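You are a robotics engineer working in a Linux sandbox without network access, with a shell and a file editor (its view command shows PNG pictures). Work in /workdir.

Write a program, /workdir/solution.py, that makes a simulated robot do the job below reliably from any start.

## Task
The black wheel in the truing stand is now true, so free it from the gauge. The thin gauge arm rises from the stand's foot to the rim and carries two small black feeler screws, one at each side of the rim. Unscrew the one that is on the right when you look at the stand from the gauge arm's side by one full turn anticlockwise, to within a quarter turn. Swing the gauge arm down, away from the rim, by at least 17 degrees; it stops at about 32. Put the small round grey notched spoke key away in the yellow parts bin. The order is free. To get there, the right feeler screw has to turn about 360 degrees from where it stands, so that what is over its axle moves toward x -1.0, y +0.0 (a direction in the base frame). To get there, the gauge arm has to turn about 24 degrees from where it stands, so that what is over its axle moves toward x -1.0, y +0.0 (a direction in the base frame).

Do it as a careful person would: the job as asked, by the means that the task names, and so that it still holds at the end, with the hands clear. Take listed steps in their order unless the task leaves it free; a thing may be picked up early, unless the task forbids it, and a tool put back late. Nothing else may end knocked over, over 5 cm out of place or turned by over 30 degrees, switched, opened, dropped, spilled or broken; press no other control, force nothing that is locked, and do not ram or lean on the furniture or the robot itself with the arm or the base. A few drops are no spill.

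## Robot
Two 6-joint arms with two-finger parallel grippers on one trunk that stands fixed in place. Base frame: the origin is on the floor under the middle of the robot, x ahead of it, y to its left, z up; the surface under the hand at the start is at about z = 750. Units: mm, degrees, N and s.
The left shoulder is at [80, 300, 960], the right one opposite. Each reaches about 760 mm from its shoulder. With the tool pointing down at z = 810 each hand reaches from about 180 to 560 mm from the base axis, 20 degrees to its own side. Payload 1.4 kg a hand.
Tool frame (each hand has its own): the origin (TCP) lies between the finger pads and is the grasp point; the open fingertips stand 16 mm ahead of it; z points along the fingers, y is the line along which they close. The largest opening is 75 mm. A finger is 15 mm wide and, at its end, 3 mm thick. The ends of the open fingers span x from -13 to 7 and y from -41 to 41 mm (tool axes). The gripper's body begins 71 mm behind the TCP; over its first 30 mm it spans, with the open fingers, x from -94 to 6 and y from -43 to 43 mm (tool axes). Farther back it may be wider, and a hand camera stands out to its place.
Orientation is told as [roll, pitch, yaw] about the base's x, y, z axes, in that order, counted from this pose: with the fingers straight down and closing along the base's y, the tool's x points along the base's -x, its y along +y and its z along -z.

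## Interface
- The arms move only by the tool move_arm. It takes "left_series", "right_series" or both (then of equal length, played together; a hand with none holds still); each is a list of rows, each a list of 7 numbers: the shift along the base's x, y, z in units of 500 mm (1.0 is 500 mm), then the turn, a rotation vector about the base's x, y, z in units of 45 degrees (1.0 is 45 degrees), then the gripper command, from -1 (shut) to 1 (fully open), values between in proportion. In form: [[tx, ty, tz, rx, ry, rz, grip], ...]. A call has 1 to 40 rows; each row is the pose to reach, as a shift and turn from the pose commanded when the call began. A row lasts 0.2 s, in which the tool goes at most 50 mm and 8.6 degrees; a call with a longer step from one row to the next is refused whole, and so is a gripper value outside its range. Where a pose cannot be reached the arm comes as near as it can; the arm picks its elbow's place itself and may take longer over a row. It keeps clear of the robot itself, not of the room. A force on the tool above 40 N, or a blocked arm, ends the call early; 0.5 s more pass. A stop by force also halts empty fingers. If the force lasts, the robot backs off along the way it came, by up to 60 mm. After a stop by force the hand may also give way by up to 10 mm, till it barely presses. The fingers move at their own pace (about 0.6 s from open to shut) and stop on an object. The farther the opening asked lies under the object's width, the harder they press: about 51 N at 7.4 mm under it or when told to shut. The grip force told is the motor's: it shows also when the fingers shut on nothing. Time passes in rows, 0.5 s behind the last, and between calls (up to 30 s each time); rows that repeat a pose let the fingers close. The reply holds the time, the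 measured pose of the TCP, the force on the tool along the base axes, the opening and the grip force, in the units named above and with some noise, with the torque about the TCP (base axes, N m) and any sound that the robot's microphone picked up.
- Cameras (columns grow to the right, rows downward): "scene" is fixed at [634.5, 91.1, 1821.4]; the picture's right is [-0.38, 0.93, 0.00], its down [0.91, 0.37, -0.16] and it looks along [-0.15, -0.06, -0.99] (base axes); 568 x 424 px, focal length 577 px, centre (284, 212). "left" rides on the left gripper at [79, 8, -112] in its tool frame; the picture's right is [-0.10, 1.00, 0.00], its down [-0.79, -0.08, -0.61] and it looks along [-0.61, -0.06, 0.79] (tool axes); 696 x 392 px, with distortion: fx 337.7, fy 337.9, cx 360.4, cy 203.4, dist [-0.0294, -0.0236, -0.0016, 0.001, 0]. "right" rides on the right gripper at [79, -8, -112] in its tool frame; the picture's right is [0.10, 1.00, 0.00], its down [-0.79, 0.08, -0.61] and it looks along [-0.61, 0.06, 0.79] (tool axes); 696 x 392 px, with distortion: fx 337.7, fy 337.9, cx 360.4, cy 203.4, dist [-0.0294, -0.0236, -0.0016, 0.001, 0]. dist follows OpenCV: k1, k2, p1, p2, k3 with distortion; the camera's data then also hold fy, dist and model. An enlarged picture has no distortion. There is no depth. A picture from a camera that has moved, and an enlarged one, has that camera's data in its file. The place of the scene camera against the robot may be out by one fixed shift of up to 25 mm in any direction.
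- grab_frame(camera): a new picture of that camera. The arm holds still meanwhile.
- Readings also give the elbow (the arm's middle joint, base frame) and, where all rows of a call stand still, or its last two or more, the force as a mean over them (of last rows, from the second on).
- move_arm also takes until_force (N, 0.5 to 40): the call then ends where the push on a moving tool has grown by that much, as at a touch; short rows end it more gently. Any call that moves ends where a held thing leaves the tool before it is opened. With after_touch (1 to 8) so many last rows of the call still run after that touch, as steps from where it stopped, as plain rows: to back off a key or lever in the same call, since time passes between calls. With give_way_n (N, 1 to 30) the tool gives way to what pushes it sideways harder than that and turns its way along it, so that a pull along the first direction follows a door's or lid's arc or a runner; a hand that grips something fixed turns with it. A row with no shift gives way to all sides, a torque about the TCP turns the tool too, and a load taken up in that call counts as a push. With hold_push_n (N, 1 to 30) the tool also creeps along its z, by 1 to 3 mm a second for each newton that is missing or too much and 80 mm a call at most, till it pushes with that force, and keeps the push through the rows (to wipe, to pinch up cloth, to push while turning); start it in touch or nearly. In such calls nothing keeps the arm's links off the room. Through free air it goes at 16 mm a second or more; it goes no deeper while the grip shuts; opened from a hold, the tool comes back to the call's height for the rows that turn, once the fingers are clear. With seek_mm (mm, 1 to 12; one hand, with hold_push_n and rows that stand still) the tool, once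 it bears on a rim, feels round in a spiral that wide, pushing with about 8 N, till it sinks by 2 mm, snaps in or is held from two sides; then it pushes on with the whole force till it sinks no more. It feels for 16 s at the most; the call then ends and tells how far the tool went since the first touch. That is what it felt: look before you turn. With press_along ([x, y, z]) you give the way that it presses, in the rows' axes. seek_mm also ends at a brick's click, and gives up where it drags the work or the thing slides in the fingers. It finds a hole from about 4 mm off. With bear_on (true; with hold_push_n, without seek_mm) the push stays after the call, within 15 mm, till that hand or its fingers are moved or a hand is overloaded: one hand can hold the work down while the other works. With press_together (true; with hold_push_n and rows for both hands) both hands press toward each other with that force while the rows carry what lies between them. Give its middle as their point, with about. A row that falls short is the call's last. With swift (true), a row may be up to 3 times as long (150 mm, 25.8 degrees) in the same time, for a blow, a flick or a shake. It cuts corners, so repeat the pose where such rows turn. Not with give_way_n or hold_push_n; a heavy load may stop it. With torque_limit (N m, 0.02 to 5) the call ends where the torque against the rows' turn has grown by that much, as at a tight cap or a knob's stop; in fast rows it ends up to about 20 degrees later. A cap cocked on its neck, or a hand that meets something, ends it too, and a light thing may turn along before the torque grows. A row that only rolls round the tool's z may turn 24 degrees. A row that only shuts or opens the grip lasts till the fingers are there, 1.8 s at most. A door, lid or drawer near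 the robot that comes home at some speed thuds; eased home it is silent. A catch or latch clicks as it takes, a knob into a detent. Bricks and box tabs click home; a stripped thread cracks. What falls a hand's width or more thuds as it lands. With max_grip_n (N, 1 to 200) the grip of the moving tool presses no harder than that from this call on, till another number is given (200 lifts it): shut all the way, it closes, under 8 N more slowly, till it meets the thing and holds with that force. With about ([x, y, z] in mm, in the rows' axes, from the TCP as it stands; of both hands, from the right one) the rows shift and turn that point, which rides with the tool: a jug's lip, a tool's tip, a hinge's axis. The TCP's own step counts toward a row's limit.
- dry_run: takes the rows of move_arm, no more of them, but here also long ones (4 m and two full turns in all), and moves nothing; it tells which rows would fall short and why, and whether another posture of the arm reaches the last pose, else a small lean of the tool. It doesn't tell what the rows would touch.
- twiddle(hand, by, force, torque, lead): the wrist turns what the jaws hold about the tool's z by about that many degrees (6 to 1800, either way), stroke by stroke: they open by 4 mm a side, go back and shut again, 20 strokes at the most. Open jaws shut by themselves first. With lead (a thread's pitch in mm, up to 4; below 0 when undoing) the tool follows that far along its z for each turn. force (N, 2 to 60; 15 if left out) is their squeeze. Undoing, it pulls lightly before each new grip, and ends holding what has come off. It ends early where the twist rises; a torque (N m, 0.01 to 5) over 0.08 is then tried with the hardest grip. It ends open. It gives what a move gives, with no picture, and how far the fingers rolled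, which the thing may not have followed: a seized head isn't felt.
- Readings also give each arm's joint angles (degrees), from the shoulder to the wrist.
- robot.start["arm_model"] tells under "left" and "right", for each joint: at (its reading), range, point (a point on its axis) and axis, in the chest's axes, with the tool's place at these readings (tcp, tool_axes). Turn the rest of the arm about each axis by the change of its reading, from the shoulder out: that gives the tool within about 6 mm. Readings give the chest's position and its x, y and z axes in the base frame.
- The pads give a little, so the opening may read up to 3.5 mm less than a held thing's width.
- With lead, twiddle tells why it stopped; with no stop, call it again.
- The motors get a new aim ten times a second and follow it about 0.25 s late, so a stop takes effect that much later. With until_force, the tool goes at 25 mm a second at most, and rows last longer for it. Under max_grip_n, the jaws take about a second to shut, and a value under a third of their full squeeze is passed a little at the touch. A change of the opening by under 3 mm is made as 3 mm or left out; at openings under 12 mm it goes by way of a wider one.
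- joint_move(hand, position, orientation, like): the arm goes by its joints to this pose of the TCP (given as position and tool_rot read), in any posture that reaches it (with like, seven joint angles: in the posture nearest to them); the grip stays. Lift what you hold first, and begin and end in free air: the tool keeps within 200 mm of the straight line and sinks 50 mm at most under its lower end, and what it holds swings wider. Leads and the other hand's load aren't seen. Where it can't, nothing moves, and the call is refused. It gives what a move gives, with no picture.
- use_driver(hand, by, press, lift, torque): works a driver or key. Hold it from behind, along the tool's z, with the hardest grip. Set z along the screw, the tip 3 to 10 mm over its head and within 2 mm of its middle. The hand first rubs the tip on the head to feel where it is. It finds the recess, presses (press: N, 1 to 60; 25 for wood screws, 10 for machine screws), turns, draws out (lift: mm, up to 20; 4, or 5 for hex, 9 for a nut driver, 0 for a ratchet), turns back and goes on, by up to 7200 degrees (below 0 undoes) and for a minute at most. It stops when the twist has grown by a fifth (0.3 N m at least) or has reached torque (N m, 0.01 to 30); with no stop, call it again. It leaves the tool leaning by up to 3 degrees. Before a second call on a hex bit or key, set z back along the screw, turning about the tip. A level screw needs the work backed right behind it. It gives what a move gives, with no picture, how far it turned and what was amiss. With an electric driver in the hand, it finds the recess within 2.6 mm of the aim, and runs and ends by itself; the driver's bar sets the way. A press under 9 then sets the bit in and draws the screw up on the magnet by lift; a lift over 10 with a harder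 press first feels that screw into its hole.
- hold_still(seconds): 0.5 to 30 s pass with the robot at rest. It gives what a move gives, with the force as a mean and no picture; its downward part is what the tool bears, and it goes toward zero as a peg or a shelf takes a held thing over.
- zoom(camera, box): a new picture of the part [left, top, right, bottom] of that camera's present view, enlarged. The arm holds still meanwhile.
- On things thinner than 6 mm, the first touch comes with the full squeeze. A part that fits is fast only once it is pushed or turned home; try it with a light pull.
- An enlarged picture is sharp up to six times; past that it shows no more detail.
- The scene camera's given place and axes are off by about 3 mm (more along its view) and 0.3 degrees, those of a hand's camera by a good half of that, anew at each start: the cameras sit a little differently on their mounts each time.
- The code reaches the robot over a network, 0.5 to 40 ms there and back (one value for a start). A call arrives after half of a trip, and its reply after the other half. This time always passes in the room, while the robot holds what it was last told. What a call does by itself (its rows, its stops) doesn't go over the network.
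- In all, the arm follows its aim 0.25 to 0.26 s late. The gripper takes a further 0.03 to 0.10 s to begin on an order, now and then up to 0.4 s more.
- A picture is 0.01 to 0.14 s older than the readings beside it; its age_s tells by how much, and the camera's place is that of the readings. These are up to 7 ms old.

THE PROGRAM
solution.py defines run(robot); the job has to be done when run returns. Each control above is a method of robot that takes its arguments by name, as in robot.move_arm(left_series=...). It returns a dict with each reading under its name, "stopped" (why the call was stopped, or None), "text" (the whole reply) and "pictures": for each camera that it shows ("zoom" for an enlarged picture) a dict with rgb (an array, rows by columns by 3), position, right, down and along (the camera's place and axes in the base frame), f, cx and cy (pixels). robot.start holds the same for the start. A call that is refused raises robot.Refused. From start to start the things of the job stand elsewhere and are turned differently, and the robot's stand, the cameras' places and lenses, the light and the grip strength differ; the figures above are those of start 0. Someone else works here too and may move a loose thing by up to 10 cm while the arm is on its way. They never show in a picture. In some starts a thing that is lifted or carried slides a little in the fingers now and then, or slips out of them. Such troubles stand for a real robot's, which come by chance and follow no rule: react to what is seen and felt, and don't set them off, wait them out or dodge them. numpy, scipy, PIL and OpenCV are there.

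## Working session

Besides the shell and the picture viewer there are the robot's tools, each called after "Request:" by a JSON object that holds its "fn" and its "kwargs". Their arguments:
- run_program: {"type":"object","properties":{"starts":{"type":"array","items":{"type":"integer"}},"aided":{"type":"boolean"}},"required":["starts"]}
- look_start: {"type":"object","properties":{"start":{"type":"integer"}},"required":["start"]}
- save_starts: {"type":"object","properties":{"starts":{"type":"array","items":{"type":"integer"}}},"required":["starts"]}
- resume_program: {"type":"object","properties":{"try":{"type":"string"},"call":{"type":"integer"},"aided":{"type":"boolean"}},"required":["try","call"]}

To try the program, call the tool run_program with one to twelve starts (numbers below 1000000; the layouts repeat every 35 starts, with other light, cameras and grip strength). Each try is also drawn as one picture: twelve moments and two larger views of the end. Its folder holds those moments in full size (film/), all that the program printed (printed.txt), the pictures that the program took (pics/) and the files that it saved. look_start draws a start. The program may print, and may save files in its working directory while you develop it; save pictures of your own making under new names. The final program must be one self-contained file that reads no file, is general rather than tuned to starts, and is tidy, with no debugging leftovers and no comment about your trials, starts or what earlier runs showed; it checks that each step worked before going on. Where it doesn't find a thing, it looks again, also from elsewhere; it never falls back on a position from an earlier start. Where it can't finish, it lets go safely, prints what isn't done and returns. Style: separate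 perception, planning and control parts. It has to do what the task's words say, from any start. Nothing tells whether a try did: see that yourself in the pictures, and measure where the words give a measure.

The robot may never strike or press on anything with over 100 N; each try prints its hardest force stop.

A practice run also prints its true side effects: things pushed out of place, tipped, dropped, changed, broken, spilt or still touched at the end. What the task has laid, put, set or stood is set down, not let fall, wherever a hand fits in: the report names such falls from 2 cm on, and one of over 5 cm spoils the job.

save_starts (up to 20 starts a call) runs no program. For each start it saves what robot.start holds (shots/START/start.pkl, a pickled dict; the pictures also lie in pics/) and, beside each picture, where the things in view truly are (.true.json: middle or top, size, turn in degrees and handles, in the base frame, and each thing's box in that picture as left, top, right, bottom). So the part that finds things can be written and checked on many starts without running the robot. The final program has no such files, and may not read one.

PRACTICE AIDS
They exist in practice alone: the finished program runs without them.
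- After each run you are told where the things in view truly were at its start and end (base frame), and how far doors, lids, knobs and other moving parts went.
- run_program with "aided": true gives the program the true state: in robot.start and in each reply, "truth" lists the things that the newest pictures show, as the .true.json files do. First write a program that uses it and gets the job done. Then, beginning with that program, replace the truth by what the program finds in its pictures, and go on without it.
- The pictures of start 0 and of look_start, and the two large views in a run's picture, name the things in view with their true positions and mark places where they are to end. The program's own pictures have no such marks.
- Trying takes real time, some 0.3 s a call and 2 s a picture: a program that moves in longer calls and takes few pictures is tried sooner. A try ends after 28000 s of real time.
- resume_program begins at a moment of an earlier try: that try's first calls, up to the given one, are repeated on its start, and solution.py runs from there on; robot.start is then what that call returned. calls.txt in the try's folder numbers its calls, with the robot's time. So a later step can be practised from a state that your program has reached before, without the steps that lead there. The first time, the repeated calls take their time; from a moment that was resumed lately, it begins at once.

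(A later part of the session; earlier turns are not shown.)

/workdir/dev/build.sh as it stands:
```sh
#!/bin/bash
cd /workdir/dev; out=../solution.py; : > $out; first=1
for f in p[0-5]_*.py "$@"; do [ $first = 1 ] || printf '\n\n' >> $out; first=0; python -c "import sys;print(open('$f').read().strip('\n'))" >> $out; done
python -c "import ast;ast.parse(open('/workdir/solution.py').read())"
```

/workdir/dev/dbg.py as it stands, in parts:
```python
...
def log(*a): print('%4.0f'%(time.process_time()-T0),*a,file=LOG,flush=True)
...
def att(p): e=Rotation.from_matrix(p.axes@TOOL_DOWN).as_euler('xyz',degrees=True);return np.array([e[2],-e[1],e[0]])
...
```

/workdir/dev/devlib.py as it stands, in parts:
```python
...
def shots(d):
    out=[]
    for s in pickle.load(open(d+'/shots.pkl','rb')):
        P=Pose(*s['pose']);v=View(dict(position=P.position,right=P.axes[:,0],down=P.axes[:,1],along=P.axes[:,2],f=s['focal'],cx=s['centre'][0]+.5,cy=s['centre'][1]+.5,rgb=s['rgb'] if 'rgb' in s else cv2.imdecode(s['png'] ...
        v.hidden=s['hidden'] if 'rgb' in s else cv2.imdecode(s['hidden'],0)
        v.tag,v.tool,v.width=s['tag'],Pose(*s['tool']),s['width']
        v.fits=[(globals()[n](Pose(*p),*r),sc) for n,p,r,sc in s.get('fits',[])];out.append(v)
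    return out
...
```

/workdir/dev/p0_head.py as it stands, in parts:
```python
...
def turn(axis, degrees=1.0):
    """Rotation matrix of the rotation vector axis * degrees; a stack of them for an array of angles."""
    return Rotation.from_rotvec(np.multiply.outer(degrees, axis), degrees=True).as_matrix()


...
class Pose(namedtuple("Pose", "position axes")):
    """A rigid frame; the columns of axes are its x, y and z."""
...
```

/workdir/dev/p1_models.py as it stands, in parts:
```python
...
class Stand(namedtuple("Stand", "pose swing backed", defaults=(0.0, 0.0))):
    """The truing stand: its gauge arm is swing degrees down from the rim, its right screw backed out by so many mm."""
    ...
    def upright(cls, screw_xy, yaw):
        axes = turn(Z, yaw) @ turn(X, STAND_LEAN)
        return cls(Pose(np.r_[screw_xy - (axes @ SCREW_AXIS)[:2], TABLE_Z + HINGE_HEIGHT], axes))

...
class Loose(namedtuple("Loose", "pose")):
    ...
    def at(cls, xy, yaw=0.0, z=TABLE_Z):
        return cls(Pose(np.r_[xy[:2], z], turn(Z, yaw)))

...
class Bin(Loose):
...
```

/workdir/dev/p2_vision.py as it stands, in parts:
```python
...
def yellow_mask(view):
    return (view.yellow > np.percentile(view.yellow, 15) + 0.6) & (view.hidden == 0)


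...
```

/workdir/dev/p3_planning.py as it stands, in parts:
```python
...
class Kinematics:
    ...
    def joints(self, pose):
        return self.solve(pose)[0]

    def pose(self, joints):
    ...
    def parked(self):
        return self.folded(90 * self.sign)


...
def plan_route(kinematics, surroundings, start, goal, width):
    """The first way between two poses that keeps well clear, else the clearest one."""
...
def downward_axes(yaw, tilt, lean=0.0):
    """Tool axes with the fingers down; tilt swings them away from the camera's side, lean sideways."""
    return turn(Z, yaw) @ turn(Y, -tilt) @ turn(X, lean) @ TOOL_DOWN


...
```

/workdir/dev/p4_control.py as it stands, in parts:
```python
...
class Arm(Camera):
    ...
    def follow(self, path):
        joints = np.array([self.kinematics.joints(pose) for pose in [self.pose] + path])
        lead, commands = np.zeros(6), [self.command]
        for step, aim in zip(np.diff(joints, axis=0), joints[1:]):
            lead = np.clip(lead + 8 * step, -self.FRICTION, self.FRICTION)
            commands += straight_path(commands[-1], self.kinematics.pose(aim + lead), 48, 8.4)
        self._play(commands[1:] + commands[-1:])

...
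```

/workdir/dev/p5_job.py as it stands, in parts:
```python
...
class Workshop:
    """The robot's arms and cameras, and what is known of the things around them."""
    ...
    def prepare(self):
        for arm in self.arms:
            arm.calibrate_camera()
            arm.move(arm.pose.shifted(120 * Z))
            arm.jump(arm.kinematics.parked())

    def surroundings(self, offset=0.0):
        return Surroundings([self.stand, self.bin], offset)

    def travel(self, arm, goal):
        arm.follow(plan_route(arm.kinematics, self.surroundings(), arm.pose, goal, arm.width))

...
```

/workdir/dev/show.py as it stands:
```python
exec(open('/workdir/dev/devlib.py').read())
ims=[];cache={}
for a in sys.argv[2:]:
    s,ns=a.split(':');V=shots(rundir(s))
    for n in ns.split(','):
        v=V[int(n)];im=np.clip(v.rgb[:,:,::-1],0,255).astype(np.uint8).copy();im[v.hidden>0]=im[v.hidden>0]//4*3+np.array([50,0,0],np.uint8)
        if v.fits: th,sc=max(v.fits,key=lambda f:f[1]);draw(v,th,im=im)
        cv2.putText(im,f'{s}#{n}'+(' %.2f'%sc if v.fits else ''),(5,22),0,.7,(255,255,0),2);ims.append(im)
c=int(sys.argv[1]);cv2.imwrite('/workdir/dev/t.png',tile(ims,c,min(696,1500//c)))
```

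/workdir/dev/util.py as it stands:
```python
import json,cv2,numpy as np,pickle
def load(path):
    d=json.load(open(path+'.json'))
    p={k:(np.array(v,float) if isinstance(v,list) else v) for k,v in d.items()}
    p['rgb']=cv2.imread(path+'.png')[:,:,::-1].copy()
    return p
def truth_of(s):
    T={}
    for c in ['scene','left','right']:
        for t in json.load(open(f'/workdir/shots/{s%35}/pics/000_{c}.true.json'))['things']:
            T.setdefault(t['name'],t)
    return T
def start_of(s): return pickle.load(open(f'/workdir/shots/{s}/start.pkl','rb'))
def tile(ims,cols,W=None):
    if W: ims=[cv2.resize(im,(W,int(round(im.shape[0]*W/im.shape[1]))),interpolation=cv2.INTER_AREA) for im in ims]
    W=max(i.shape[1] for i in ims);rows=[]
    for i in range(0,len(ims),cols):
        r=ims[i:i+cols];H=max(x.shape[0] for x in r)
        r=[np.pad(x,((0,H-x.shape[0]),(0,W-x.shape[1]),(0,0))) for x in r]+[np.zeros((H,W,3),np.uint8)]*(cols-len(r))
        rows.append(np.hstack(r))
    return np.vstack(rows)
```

```bash
cd /workdir; head -120 runs/011_start0/log.txt | cut -c1-190
```

```text
   0 left cam err [ 0.   1.4 -1. ]
   0    l t2 5 at [ 395.5  303.  1005.4] miss [-1.8 -0.1  0. ] 0.1 w 75.0 F [-7.5 -0.3 -3.7]
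   0 right cam err [-1.6  2.  -0.9]
   0    r t5 5 at [ 395.9 -300.5 1005. ] miss [-1.9 -0.7  0.3] 0.1 w 75.0 F [-5.2  0.7 -2.4]
   1 #3 stand 0.84 knob [ 665.5   -1.1 1034.4] d [-9.3  3.4 14.5] rot [-0.8  0.5 -7.7] swing 0.0 backed 0.35
   2 #6 bin 0.950 [602. 301. 761.] yaw 85.9 d [ 9.6 -3.9 11. ] rot [0.  0.  0.1]
   3 #6 bin 0.951 [601.9 301.  761.3] yaw 85.9 d [-0.1 -0.   0.3] rot [0.  0.1 0. ]
   4 #6 bin 0.949 [594.  302.6 755.1] yaw -94.2 d [-8.   1.6 -5.9] rot [-0.4 -0.1 -0.1]
   5 #8 key 0.94 [520.  141.6 764.4] d [ 2.  -0.4 14.4] rot [0. 0. 0.]
   5 opening 56.0 -> 55.9 0.1
   6 reach [518.8 142.  780.8] [-19.4   4.9   0. ] top [478.2 143.  940.8] [-19.4   7.4   0. ] room 35 margin 7
   6    l t20 25 at [477.  140.6 940.4] miss [-1.2 -2.4 -0.4] 0.3 w 55.9 F [-7.6  2.6 -2.5]
   6 #10 key 0.73 [523.5 133.5 752.7] d [  5.   -2.  -11.7] rot [-0.5 -1.5 -0. ]
   6    skew [ 0.   1.6 -0. ] anchor [518.5 135.3 751.5] in tool [-22.    9.7 192. ]
   6    l t22 4 at [496.8 135.5 849.7] miss [-0.1 -0.7  1.8] 0.3 w 55.9 F [ 0.5 -1.2  1.5]
   6 #12 key 0.66 [519.9 135.6 751.2] d [-0.2  0.3 -0.3] rot [-0.1 -0.2  0. ]
   6    skew [-0.   1.8 -0. ] anchor [519.5 135.8 751.1] in tool [-10.7   7.7 100.3]
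   6    l t23 3 at [510.  135.3 791.7] miss [-2.1 -1.1  0.2] 0.2 w 55.9 F [-7.3  1.8  0.6]
   6 #14 key 0.60 [520.7 134.9 750.9] d [-0.4  0.6 -0.3] rot [-0.3  0.1  0. ]
   6    skew [-0.4  1.8  0. ] anchor [520.7 135.1 750.9] in tool [-6.4  3.1 41.6]
   6    l t24 3 at [518.9 133.6 774.4] miss [ 0.9 -2.   1.5] 0.4 w 55.9 F [-3.1 -1.   0.1]
   6    settled [-0.3 -0.5  0.1]
   6    l t27 1 at [518.1 135.7 770.9] miss [0.4 0.6 0.9] 0.1 w 55.9 F [-1.1 -0.4  1.8]
   6    l t28 1 at [518.7 134.3 767.3] miss [ 1.  -0.8  0.3] 0.1 w 55.9 F [ 0.  -0.3  0.7]
   6    l t29 1 at [519.6 135.5 767.4] miss [1.9 0.4 3.4] 0.2 w 55.9 F [ 4.2 -1.   1.9]
   6    l t30 1 at [519.1 134.2 767. ] miss [ 1.4 -0.9  6. ] 0.2 w 55.9 F [ 5.8 -1.1  3.7]
   6    l t31 1 at [519.6 134.7 770.2] miss [0.5 0.5 2.2] 0.0 w 55.9 F [-2.3  1.6 -0.7]
   6 touch True [519.6 134.7 770.2]
   6 opening 0 -> 33.6 51.3
   6 EXC follow Trouble('the left arm was stopped: stopped in row 5 (left hand): the held thing left the tool; the commanded pose is now the measured one')
   6 EXC attempt Trouble('the left arm was stopped: stopped in row 5 (left hand): the held thing left the tool; the commanded pose is now the measured one')
   6    l t41 31 at [  60.7  568.2 1041.8] miss [ 0.7 -1.8  1.8] 0.6 w 0.0 F [ 0.7  1.1 -0.3]
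   7 #16 bin 0.954 [602.  301.1 760.2] yaw 85.8 d [ 9.7 -4.2 10.2] rot [-0.  -0.   0.1]
   8 #16 bin 0.954 [602.1 301.1 760.1] yaw 85.8 d [ 0.1 -0.  -0.1] rot [-0. -0. -0.]
   9 #16 bin 0.950 [594.1 302.5 755.1] yaw -94.2 d [-8.   1.3 -5.1] rot [-0.4 -0.1 -0. ]
   9 #18 key 0.93 [513.8 145.  764.1] d [ 1.8 -1.  14.1] rot [ 0.   0.1 -0. ]
   9 opening 56.0 -> 56.4 0.1
  10 reach [513.7 145.1 780.2] [-19.9   0.7   0. ] top [480.4 141.8 940.2] [-19.9   5.1  -0. ] room 35 margin 5
  10    l t54 25 at [480.1 140.3 940.9] miss [-0.3 -1.5  0.7] 0.2 w 56.4 F [ 4.2 -1.5  1.6]
  10 #20 key 0.74 [512.1 139.6 751.7] d [  4.3  -0.9 -12.4] rot [ 0.6 -0.2 -0. ]
  10    skew [ 0.3  1.8 -0. ] anchor [511.4 137.4 751.6] in tool [-13.9   9.9 191.2]
  10    l t56 4 at [493.4 135.5 847. ] miss [-1.1 -0.4 -0.6] 0.3 w 56.4 F [-10.2   3.4  -0.4]
  10 #22 key 0.67 [512.4 136.7 750.9] d [-0.5  0.7 -0.7] rot [-0.2 -0.2 -0. ]
  10    skew [ 0.2  2.1 -0. ] anchor [512.1 137.  750.8] in tool [-12.4   8.2  96.9]
  10    l t57 3 at [506.2 133.8 791.1] miss [-0.6 -2.8  0.2] 0.3 w 56.4 F [-4.1  1.6  1.1]
  10 #24 key 0.61 [514.4 138.7 750.5] d [-0.7  0.2 -0.3] rot [ 0.  -0.1  0. ]
  10    skew [ 0.2  2.2 -0. ] anchor [514.3 138.7 750.5] in tool [-4.8  7.5 40.8]
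  10    l t58 3 at [511.7 137.4 773.4] miss [-1.2 -1.3  1.3] 0.1 w 56.4 F [-6.4  2.   0.7]
  10    settled [ 2.1 -0.6  0.7]
  10    l t62 1 at [515.1 137.7 768. ] miss [ 0.1 -0.4 -1.8] 0.0 w 56.4 F [ 5.9 -2.1  0.6]
  10    l t63 1 at [515.5 137.7 766.6] miss [ 0.5 -0.4 -0.2] 0.3 w 56.4 F [-0.1 -0.4  0.7]
  10    l t64 1 at [515.4 137.5 766.3] miss [ 0.4 -0.6  2.5] 0.2 w 56.4 F [-3.   0.7  2.1]
  10    l t65 1 at [515.5 137.6 766.1] miss [ 0.5 -0.5  5.3] 0.2 w 56.4 F [-5.2  1.   4.4]
  10    l t66 1 at [515.1 137.8 768. ] miss [-0.4  0.2  0.9] 0.1 w 56.4 F [-1.1  0.4 -1.5]
  10 touch True [515.1 137.8 768. ]
  10 opening 0 -> 33.6 50.8
  10    l t70 8 at [481.  136.3 923.5] miss [ 0.3  0.7 -3. ] 0.5 w 33.6 F [ 5.6 -2.3 -1.1]
  15 reach [521.4 295.9 780.6] [-5.2 -4.2 -0.4] top [515.1 297.2 940.6] [-5.1  6.6 -0.4] room 7 margin 5
  15    l t78 18 at [514.4 296.7 938.6] miss [-0.7 -0.5 -2. ] 0.3 w 33.6 F [-7.7 -0.5 -2.6]
  16 #25 bin 0.861 [601.6 291.  753.7] yaw 85.3 d [ -0.5 -10.1  -6.4] rot [-2.  -2.6 -0.5]
  16 EXC attempt Trouble('the bin is no longer where it was')
  16    l t85 21 at [  60.8  570.7 1040. ] miss [ 0.8  0.7 -0. ] 0.5 w 33.6 F [0.2 3.1 2. ]
  17 #27 bin 0.954 [601.8 301.  759.4] yaw 85.9 d [ 9.5 -4.3  9.4] rot [-0.3  0.1  0.1]
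  18 #27 bin 0.953 [601.9 301.  760. ] yaw 85.9 d [ 0.1 -0.   0.6] rot [ 0.1 -0.1 -0. ]
  19 #27 bin 0.951 [593.8 302.6 753. ] yaw -94.1 d [-8.1  1.6 -6.3] rot [-0.4 -0.  -0. ]
  24 reach [522.6 314.  780.4] [-0.6 -3.8  0.5] top [518.  310.5 940.4] [-0.7  7.2  0.5] room 9 margin 5
  24    l t98 21 at [518.7 307.7 939.3] miss [ 0.7 -2.8 -1.1] 0.2 w 33.6 F [6.9 0.2 2.8]
  25 #28 bin 0.869 [601.6 285.6 754.3] yaw 84.7 d [ -0.3 -15.4  -5.7] rot [-4.  -2.7 -1. ]
  25 EXC attempt Trouble('the bin is no longer where it was')
  25    l t105 21 at [  61.8  569.4 1040.3] miss [ 1.8 -0.6  0.3] 0.2 w 33.6 F [0.4 3.  2.7]
  26 #30 bin 0.952 [599.5 302.7 751.6] yaw 85.9 d [ 7.2 -1.9  1.6] rot [-0.6  0.3  0.2]
  27 #30 bin 0.951 [599.4 302.7 749.7] yaw 85.9 d [-0.2 -0.  -1.9] rot [-0.4  0.2 -0. ]
  28 #30 bin 0.949 [593.4 302.9 752.4] yaw -94.1 d [-6.1  0.2  0.7] rot [-0.1  0.  -0. ]
  34 reach [518.3 299.7 770.3] [ 0.6 -5.   0.5] top [521.1 306.7 930.3] [0.5 8.1 0.5] room 11 margin 6
  34    l t119 21 at [522.1 307.3 927.9] miss [ 1.   0.6 -2.4] 0.2 w 33.6 F [1.1 0.6 1.2]
  35 #31 bin 0.867 [601.6 287.3 754.4] yaw 85.0 d [  2.2 -15.3   4.8] rot [-3.5 -2.8 -0.8]
  35 EXC attempt Trouble('the bin is no longer where it was')
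  35    l t125 21 at [  60.1  569.5 1039.9] miss [ 0.1 -0.5 -0.1] 0.2 w 33.6 F [ 1.2  2.3 -0.6]
  36 #33 bin 0.952 [599.4 302.6 751. ] yaw 86.0 d [ 7.  -2.3  1. ] rot [-0.8  0.4  0.2]
  37 #33 bin 0.951 [599.3 302.6 749.9] yaw 86.0 d [-0.1 -0.  -1.1] rot [-0.2  0.1  0. ]
  38 #33 bin 0.950 [593.2 302.9 751.6] yaw -94.0 d [-6.2  0.3  0.6] rot [-0.1  0.1 -0. ]
  45 reach [518.3 298.8 770.6] [-0.6 -4.8 -0.8] top [514.1 295.5 930.6] [-0.5  5.3 -0.8] room 8 margin 6
  45    l t141 21 at [513.7 295.1 930.5] miss [-0.4 -0.4 -0.1] 0.2 w 33.6 F [-8.7 -0.4 -1.6]
  46 #34 bin 0.846 [601.6 288.4 754.5] yaw 85.2 d [  2.3 -14.2   4.6] rot [-2.6 -2.9 -0.7]
  46 EXC attempt Trouble('the bin is no longer where it was')
  46    l t146 23 at [460.6 159.1 988.4] miss [-38.5  15.6  67.7] 3.4 w 33.6 F [-6.7  2.  -3.2]
  46    l t149 9 at [477.7 150.1 845.9] miss [-37.4  12.3  67.9] 3.6 w 33.6 F [-4.   2.6  0.7]
  46    l t150 1 at [441.4 162.3 901.3] miss [-36.3  12.2  58.4] 2.9 w 33.6 F [ 4.4 -1.1  0.9]
  46    l t151 1 at [408.5 174.  970.8] miss [-32.9  11.7  68.5] 3.7 w 33.6 F [ 3.2 -0.6  0.7]
  46 touch True [408.5 174.  970.8]
  46 opening 56.0 -> 55.4 0.0
  46    l t155 5 at [461.4 156.7 988.1] miss [-53.7  18.9  60.1] 3.6 w 55.4 F [-7.5  2.6 -4.6]
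  46    l t156 23 at [ 444.3  182.6 1025.2] miss [ 384.3 -387.4  -14.8] 107.3 w 55.4 F [-3.2  0.5 -1.6]
  46 knobplan 1 swing_path 24.0 [90. 15.  1.]
  46 knobplan -1 swing_path 24.0 [45.  21.  12.3]
  46 opening 50.0 -> 49.9 0.0
  46    r t166 28 at [ 574.2  -99.8 1049. ] miss [-0.8 -0.9 -0.9] 0.7 w 49.9 F [-3.6 -0.7  1.3]
  48 #35 stand 0.80 knob [ 656.7   -4.7 1027.9] d [-8.9 -4.   8. ] rot [-0.1 -2.   0.9] swing 0.0 backed 0.21
  48    skew [ 1.  -0.8  1.7] anchor [ 657.3   -5.9 1025.3] in tool [  5.4   6.9 127.3]
  48    r t169 3 at [ 616.7  -47.4 1036.1] miss [-2.5 -1.1 -1.8] 0.2 w 49.9 F [-5.8 -2.1  0.1]
  49 #37 stand 0.79 knob [ 657.6   -5.3 1025.4] d [0.2 0.6 0.1] rot [-0.1 -0.1  0.2] swing 0.0 backed 0.32
  49    skew [ 1.  -1.   1.8] anchor [ 657.7   -5.4 1025.4] in tool [-1.2  2.9 59.6]
  50 knobplan -1 swing_path 24.0 [45.  24.  13.5]
  50    r t172 2 at [ 650.7  -26.9 1026.2] miss [-1.9 -2.1 -0.5] 0.4 w 49.9 F [-6.3 -2.9  0.4]
  51 #39 stand 0.84 knob [ 656.6   -5.9 1026.1] d [-1.  -0.5  0.7] rot [ 0.1 -0.1  0. ] swing 0.1 backed 0.14
  51    skew [ 1.1 -1.   1.8] anchor [ 656.6   -5.9 1026. ] in tool [10.5  1.4 19. ]
  51    r t174 3 at [ 651.6  -12.4 1028. ] miss [ 0.1 -2.1 -0.1] 0.4 w 49.9 F [-9.  -2.8 -1.1]
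  51    settled [ 0.1 -0.1  0.2]
  51 opening 0 -> 18.6 50.7
  51    r t180 12 at [598.5  -8.2 958.5] miss [ 7.2 -2.1 17.9] 2.0 w 18.6 F [5.4 1.3 3.9]
  51 opening 50.0 -> 49.9 0.3
  51    r t182 1 at [593.9 -23.1 943.7] miss [ 0.1 -0.3  0.3] 0.4 w 49.7 F [ 3.7  1.4 -2.6]
  53 #41 stand 0.72 knob [604.2  -6.5 958.4] d [ 9.2 -4.9 24.5] rot [ 0.1  0.2 -0.5] swing 19.7 backed -0.02
  53    skew [ 1.1 -0.5  1.6] anchor [604.1  -6.4 958.4] in tool [ 5.  13.6 19.7]
  53 turned 0.0 swing 19.7
  53 knobplan -1 swing_path 4.3 [45.  18.  14.6]
  53    r t186 4 at [597.9 -27.2 955.1] miss [-0.9 -1.5 -4.1] 0.5 w 49.7 F [ 2.2  1.6 -3.2]
  54 #43 stand 0.83 knob [605.9  -5.  959.4] d [1.8 1.4 1. ] rot [0.1 0.4 0.3] swing 19.7 backed 0.13
  54    skew [ 0.8 -0.8  1.3] anchor [605.9  -5.  959.4] in tool [11.1  5.7 20.5]
  54    r t188 3 at [599.4 -11.8 960.3] miss [-1.2 -2.5 -0.7] 0.3 w 49.7 F [-4.1 -2.1  0.2]
```

View /workdir/runs/011_start0/film.png

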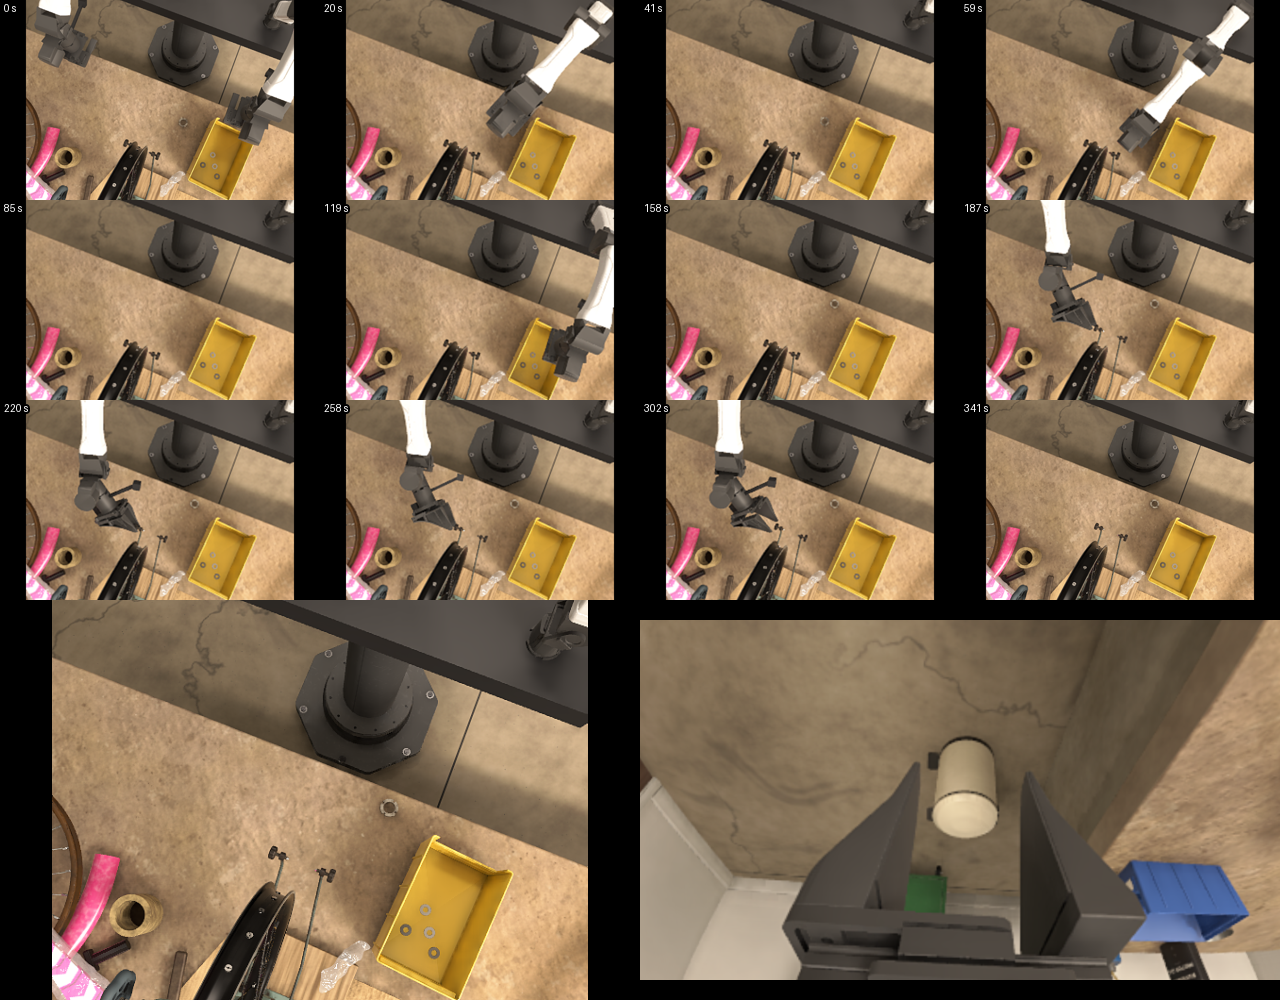

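```bash
cd /workdir; grep -n "" runs/011_start0/calls.txt | sed -n '96,116p' | cut -c1-260; grep -E "turned|stand 0|DONE|EXC|opening 0" runs/011_start0/log.txt | tail -32 | cut -c1-150; tail -3 runs/011_start0/calls.txt | cut -c1-200
```

```text
96:96 171.5 s move_arm
97:97 171.5 s zoom
98:98 173.0 s zoom
99:99 174.4 s move_arm
100:100 175.4 s move_arm
101:101 176.9 s move_arm
102:102 180.0 s move_arm
103:103 181.6 s move_arm
104:104 182.5 s move_arm
105:105 182.5 s zoom
106:106 184.0 s zoom
107:107 185.7 s move_arm
108:108 185.7 s zoom
109:109 187.1 s zoom
110:110 188.5 s move_arm
111:111 189.5 s move_arm
112:112 191.0 s move_arm
113:113 192.3 s move_arm
114:114 193.9 s move_arm
115:115 194.8 s move_arm
116:116 194.8 s zoom
  57 opening 0 -> 19.6 50.6
  59 #49 stand 0.37 knob [609.3  -3.4 922. ] d [15.4  0.6 -9.2] rot [-0.8 -3.6 -1. ] swing 25.8 backed 0.88
  60 #51 stand 0.78 knob [604.7  -5.7 957. ] d [10.7 -1.7 25.8] rot [ 0.  -0.2 -0.3] swing 20.2 backed 0.57
  60 turned 0.0 swing 20.2
  62 #53 stand 0.83 knob [605.9  -4.9 956.6] d [ 1.2  0.7 -0.4] rot [ 0.3 -0.   0.1] swing 20.0 backed 0.26
  62 opening 0 -> 19.8 50.9
  62 turned 59.4 swing 20.0
  64 #55 stand 0.82 knob [604.8  -5.4 956.5] d [-1.1 -0.5 -0. ] rot [-0.2  0.1 -0.1] swing 20.3 backed 0.36
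  64 opening 0 -> 18.6 50.3
  65 #57 stand 0.81 knob [604.   -5.7 956.4] d [10.  -1.6 25. ] rot [-0.2  0.  -0.2] swing 20.5 backed 0.65
  65 turned 59.4 swing 20.5
  66 #59 stand 0.85 knob [605.4  -5.1 956.5] d [1.5 0.7 0. ] rot [ 0.6 -0.1  0.1] swing 20.0 backed 0.39
  66 opening 0 -> 18.4 50.5
  66 turned 119.0 swing 20.0
  67 #61 stand 0.85 knob [602.9  -5.1 955.5] d [-2.5  0.1 -0.7] rot [-0.2  0.  -0.1] swing 20.5 backed 0.56
  67 opening 0 -> 19.6 51.0
  69 #63 stand 0.81 knob [603.3  -6.3 954.9] d [11.7 -2.6 26.3] rot [-0.2  0.  -0.3] swing 20.8 backed 0.76
  69 turned 119.0 swing 20.8
  70 #65 stand 0.87 knob [605.1  -5.3 954.8] d [ 1.8  1.  -0.2] rot [ 0.5 -0.   0.1] swing 20.5 backed 0.57
  70 opening 0 -> 19.6 50.8
  70 turned 178.6 swing 20.5
  72 #67 stand 0.85 knob [603.7  -5.7 952.8] d [-1.4 -0.3 -1.8] rot [-0.  0. -0.] swing 20.8 backed 0.73
  72 opening 0 -> 18.4 51.5
  72 turned 238.2 swing 20.8
  73 #69 stand 0.84 knob [603.   -6.1 951.3] d [-0.6 -0.4 -1.5] rot [ 0.  -0.1  0.1] swing 21.3 backed 0.90
  73 opening 0 -> 19.6 50.7
  73 turned 297.8 swing 21.3
  74 #71 stand 0.84 knob [602.7  -6.7 950.2] d [-0.3 -0.6 -1.1] rot [ 0.1 -0.1  0.1] swing 21.3 backed 1.04
  74 opening 0 -> 18.6 51.0
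  76 #73 stand 0.71 knob [599.6  -8.2 947.6] d [-3.1 -1.4 -2.5] rot [-0.  -0.2 -0.5] swing 22.3 backed 1.63
  76 turned 357.6 swing 22.3
  76 DONE GaugeErrand
224 333.8 s move_arm
225 340.7 s move_arm
226 341.5 s joint_move
```

```bash
cd /workdir/dev; python show.py 3 0:6,8,25,10,14,13
```

```text
(no output)
```

View /workdir/dev/t.png

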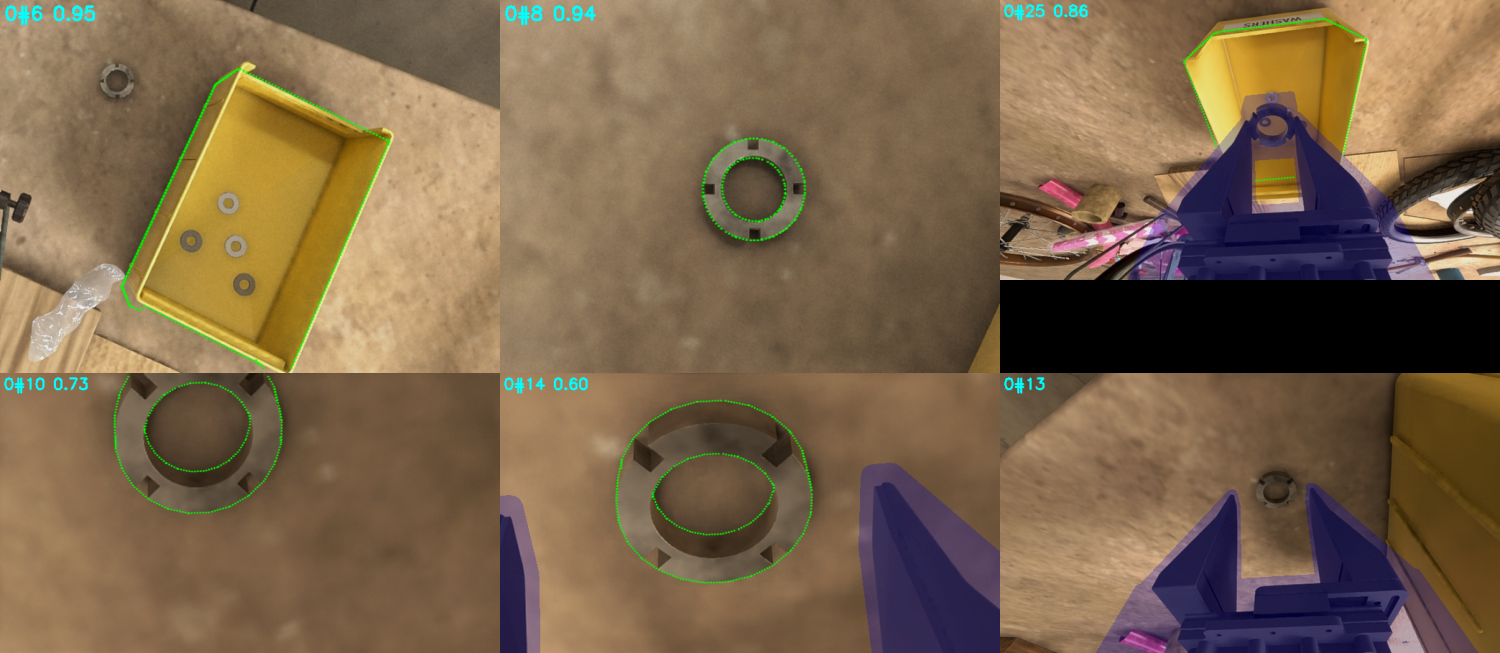

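```bash
cd /workdir/dev; cat > e6.py <<'E'
def run(robot):
    shop=Workshop(robot);shop.prepare();a=shop.arms[0]
    shop.bin=Bin.at(np.array([599.3,302.6]),86);shop.stand=Stand.upright(np.array([665.,48]),0)
    a.kinematics.skew=turn([.2,2.2,0])
    shop.travel(a,Pose(np.array([514.1,295.5,930.6]),downward_axes(-.5,5.3,-.8)))
    g=Pose(np.array([515.1,137.8,928.]),downward_axes(-20,.7))
    p=plan_route(a.kinematics,shop.surroundings(),a.pose,g,33)
    for q in p: log(q.position,att(q),a.kinematics.joints(q))
    a.follow(p);print(a.reply['text'][:900],a.pose.position-g.position)
    shop.travel(a,a.kinematics.parked());print(a.reply['text'][:600])
    robot.zoom(camera='scene',box=[0,0,568,424])
E
./build.sh dbg.py e6.py
```

```text
(no output)
```

Request:
{"fn": "run_program", "kwargs": {"starts": [0], "aided": true}}

```text
start 0: the program ran to its end; ended at 17 s after 10 calls; force stops 0; side effects: none; picture: runs/012_start0/film.png
truly, at the start (base frame, mm): right feeler screw middle [664.0, -7.0, 1020.0], turned to -0.0 degrees (shut 2160.0, open -1440.0); gauge arm middle [737.0, 53.0, 916.0], turned to 0.5 degrees (shut 0.0, open 32.0); round spoke key middle [521.0, 135.0, 753.0], turned 52.0 degrees; yellow parts bin middle [595.0, 295.0, 812.0], turned -94.0 degrees; axle washer middle [594.0, 283.0, 755.0], turned -94.0 degrees; axle washer middle [631.0, 304.0, 755.0], turned -94.0 degrees; axle washer middle [643.0, 261.0, 755.0], turned -94.0 degrees; axle washer middle [662.0, 325.0, 755.0], turned -94.0 degrees; left feeler screw middle [663.0, 87.0, 1025.0], turned to 0.0 degrees (shut 2160.0, open -1440.0); narrow clear bag middle [745.0, 176.0, 772.0]; spoke nipple middle [702.0, 44.0, 981.0], turned to -15.0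 degrees (shut 720.0, open -900.0); thick cardboard core middle [799.0, -210.0, 787.0], turned -90.0 degrees
truly, at the end (base frame, mm): right feeler screw middle [664.0, -7.0, 1020.0], turned to -0.0 degrees (shut 2160.0, open -1440.0); gauge arm middle [737.0, 53.0, 916.0], turned to 0.5 degrees (shut 0.0, open 32.0); round spoke key middle [521.0, 135.0, 753.0], turned 52.0 degrees; yellow parts bin middle [595.0, 295.0, 812.0], turned -94.0 degrees; left feeler screw middle [663.0, 87.0, 1025.0], turned to 0.0 degrees (shut 2160.0, open -1440.0); spoke nipple middle [702.0, 44.0, 981.0], turned to -15.0 degrees (shut 720.0, open -900.0); axle washer middle [594.0, 283.0, 755.0], turned -94.0 degrees; spoke nipple middle [684.0, 32.0, 1186.0], turned to -270.0 degrees (shut 720.0, open -900.0); axle washer middle [643.0, 261.0, 755.0], turned -94.0 degrees; axle washer middle [631.0, 304.0, 755.0], turned -94.0 degrees; spoke nipple middle [708.0, 34.0, 1223.0], turned to -60.0 degrees (shut 720.0, open -900.0); axle washer middle [662.0, 325.0, 755.0], turned -94.0 degrees; narrow clear bag middle [745.0, 176.0, 772.0]; spoke nipple middle [739.0, 29.0, 1252.0], turned to -360.0 degrees (shut 720.0, open -900.0)
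truly, parts that move: right feeler screw turns from 2160 (shut) to -1440 (open) degrees: -0 at the start, -0 to -0 on the way, -0 at the end; gauge arm turns from 0 (shut) to 32 (open) degrees: 0.5 at the start, 0.5 to 0.5 on the way, 0.5 at the end; left feeler screw turns from 2160 (shut) to -1440 (open) degrees: 0 at the start, 0 to 0 on the way, 0 at the end; spoke nipple turns from 720 (shut) to -900 (open) degrees: -15 at the start, -15 to 0 on the way, 0 at the end; spoke nipple turns from 720 (shut) to -900 (open) degrees: 0 at the start, 0 to 0 on the way, 0 at the end; spoke nipple turns from 720 (shut) to -900 (open) degrees: -15 at the start, -15 to -15 on the way, -15 at the end; spoke nipple turns from 720 (shut) to -900 (open) degrees: 0 at the start, 0 to 0 on the way, 0 at the end; spoke nipple turns from 720 (shut) to -900 (open) degrees: -270 at the start, -270 to -270 on the way, -270 at the end
t: 16.0
left_position: [413.1, 174.3, 1024.7]
left_tool_rot: [0.0, -7.3, -19.8]
left_wrist_force: [-5.6, 1.6, -3.9]
left_ft_torque: [-0.02, -0.04, 0.02]
left_width: 75.0
left_grasp_force: 0.2
left_joint angles: [19.6, 29.0, 0.0, 56.7, 87.0, 89.9, -0.2]
left_elbow: [200.2, 249.9, 1191.0]
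left hand out of reach, approached as far as the arm can: row 17 (row 17: joint 4 at its end (1 is at the shoulder); short by 19.0 mm and 1.0 degrees)
right_position: [59.7, -572.1, 1039.5]
right_tool_rot: [-0.3, -11.8, -89.7]
right_wrist_force: [0.7, -2.8, 1.4]
right_ft_torque: [0.0, 0.05, 0.02]
right_width: 75.0
right_grasp_force: 0.0
right_joint angles: [-89.9, 0.2, 0.0, 89.9, 78.1, 90.2, -0.2]
right_elbow: [60.1, -320.9, 1224.1]
left joints allow a turn about the tool's z of: [120.0, -120.0]
chest position: [-0.0, -0.0, 960.1]
chest axes: [[1.0, 0.0, 0.0], [0.0, 1.0, 0.0], [0.0, 0.0, 1.0]] [-102.    36.5   96.7]
t: 16.7
left_position: [406.4, 178.4, 1031.8]
left_tool_rot: [0.1, -7.3, -19.5]
left_wrist_force: [3.3, -1.8, 2.3]
left_ft_torque: [-0.05, -0.05, -0.01]
left_width: 75.0
left_grasp_force: 0.0
left_joint angles: [19.4, 27.4, 0.0, 57.5, 87.8, 90.0, -0.1]
left_elbow: [193.9, 252.9, 1193.9]
left hand out of reach, approached as far as the arm can: row 1 (row 1: joint 4 at its end (1 is at the shoulder); short by 20.0 mm and 1.0 degrees)
right_position: [59.7, -572.1, 1039.5]
right_tool_rot: [-0.3, -11.8, -89.7]
right_wrist_force: [1.0, -1.8, 0.7]
right_ft_torque: [-0.06, 0.01, 0.01]
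right_width: 7
```

```bash
cd /workdir/dev; cat > t_cue.py <<'E'
exec(open('/workdir/dev/devlib.py').read())
V=shots('/workdir/runs/011_start0');ims=[]
def g(a,lo,hi): return cv2.applyColorMap(np.clip((a-lo)/(hi-lo)*255,0,255).astype(np.uint8),cv2.COLORMAP_TURBO)
for n in (6,25):
    v=V[n];ims+=[g(v.yellow,0,3)];print(np.percentile(v.yellow,[15,50]))
ims+=[np.dstack([yellow_mask(V[6])*255]*3).astype(np.uint8)]
for n in (8,12,14):
    v=V[n];m=np.median(v.grey);ims+=[g(v.grey,m-.5,m+1.2)]
cv2.imwrite('t.png',tile(ims,3,480))
E
python t_cue.py
```

```text
[0.1 0.2]
[0.  0.1]
```

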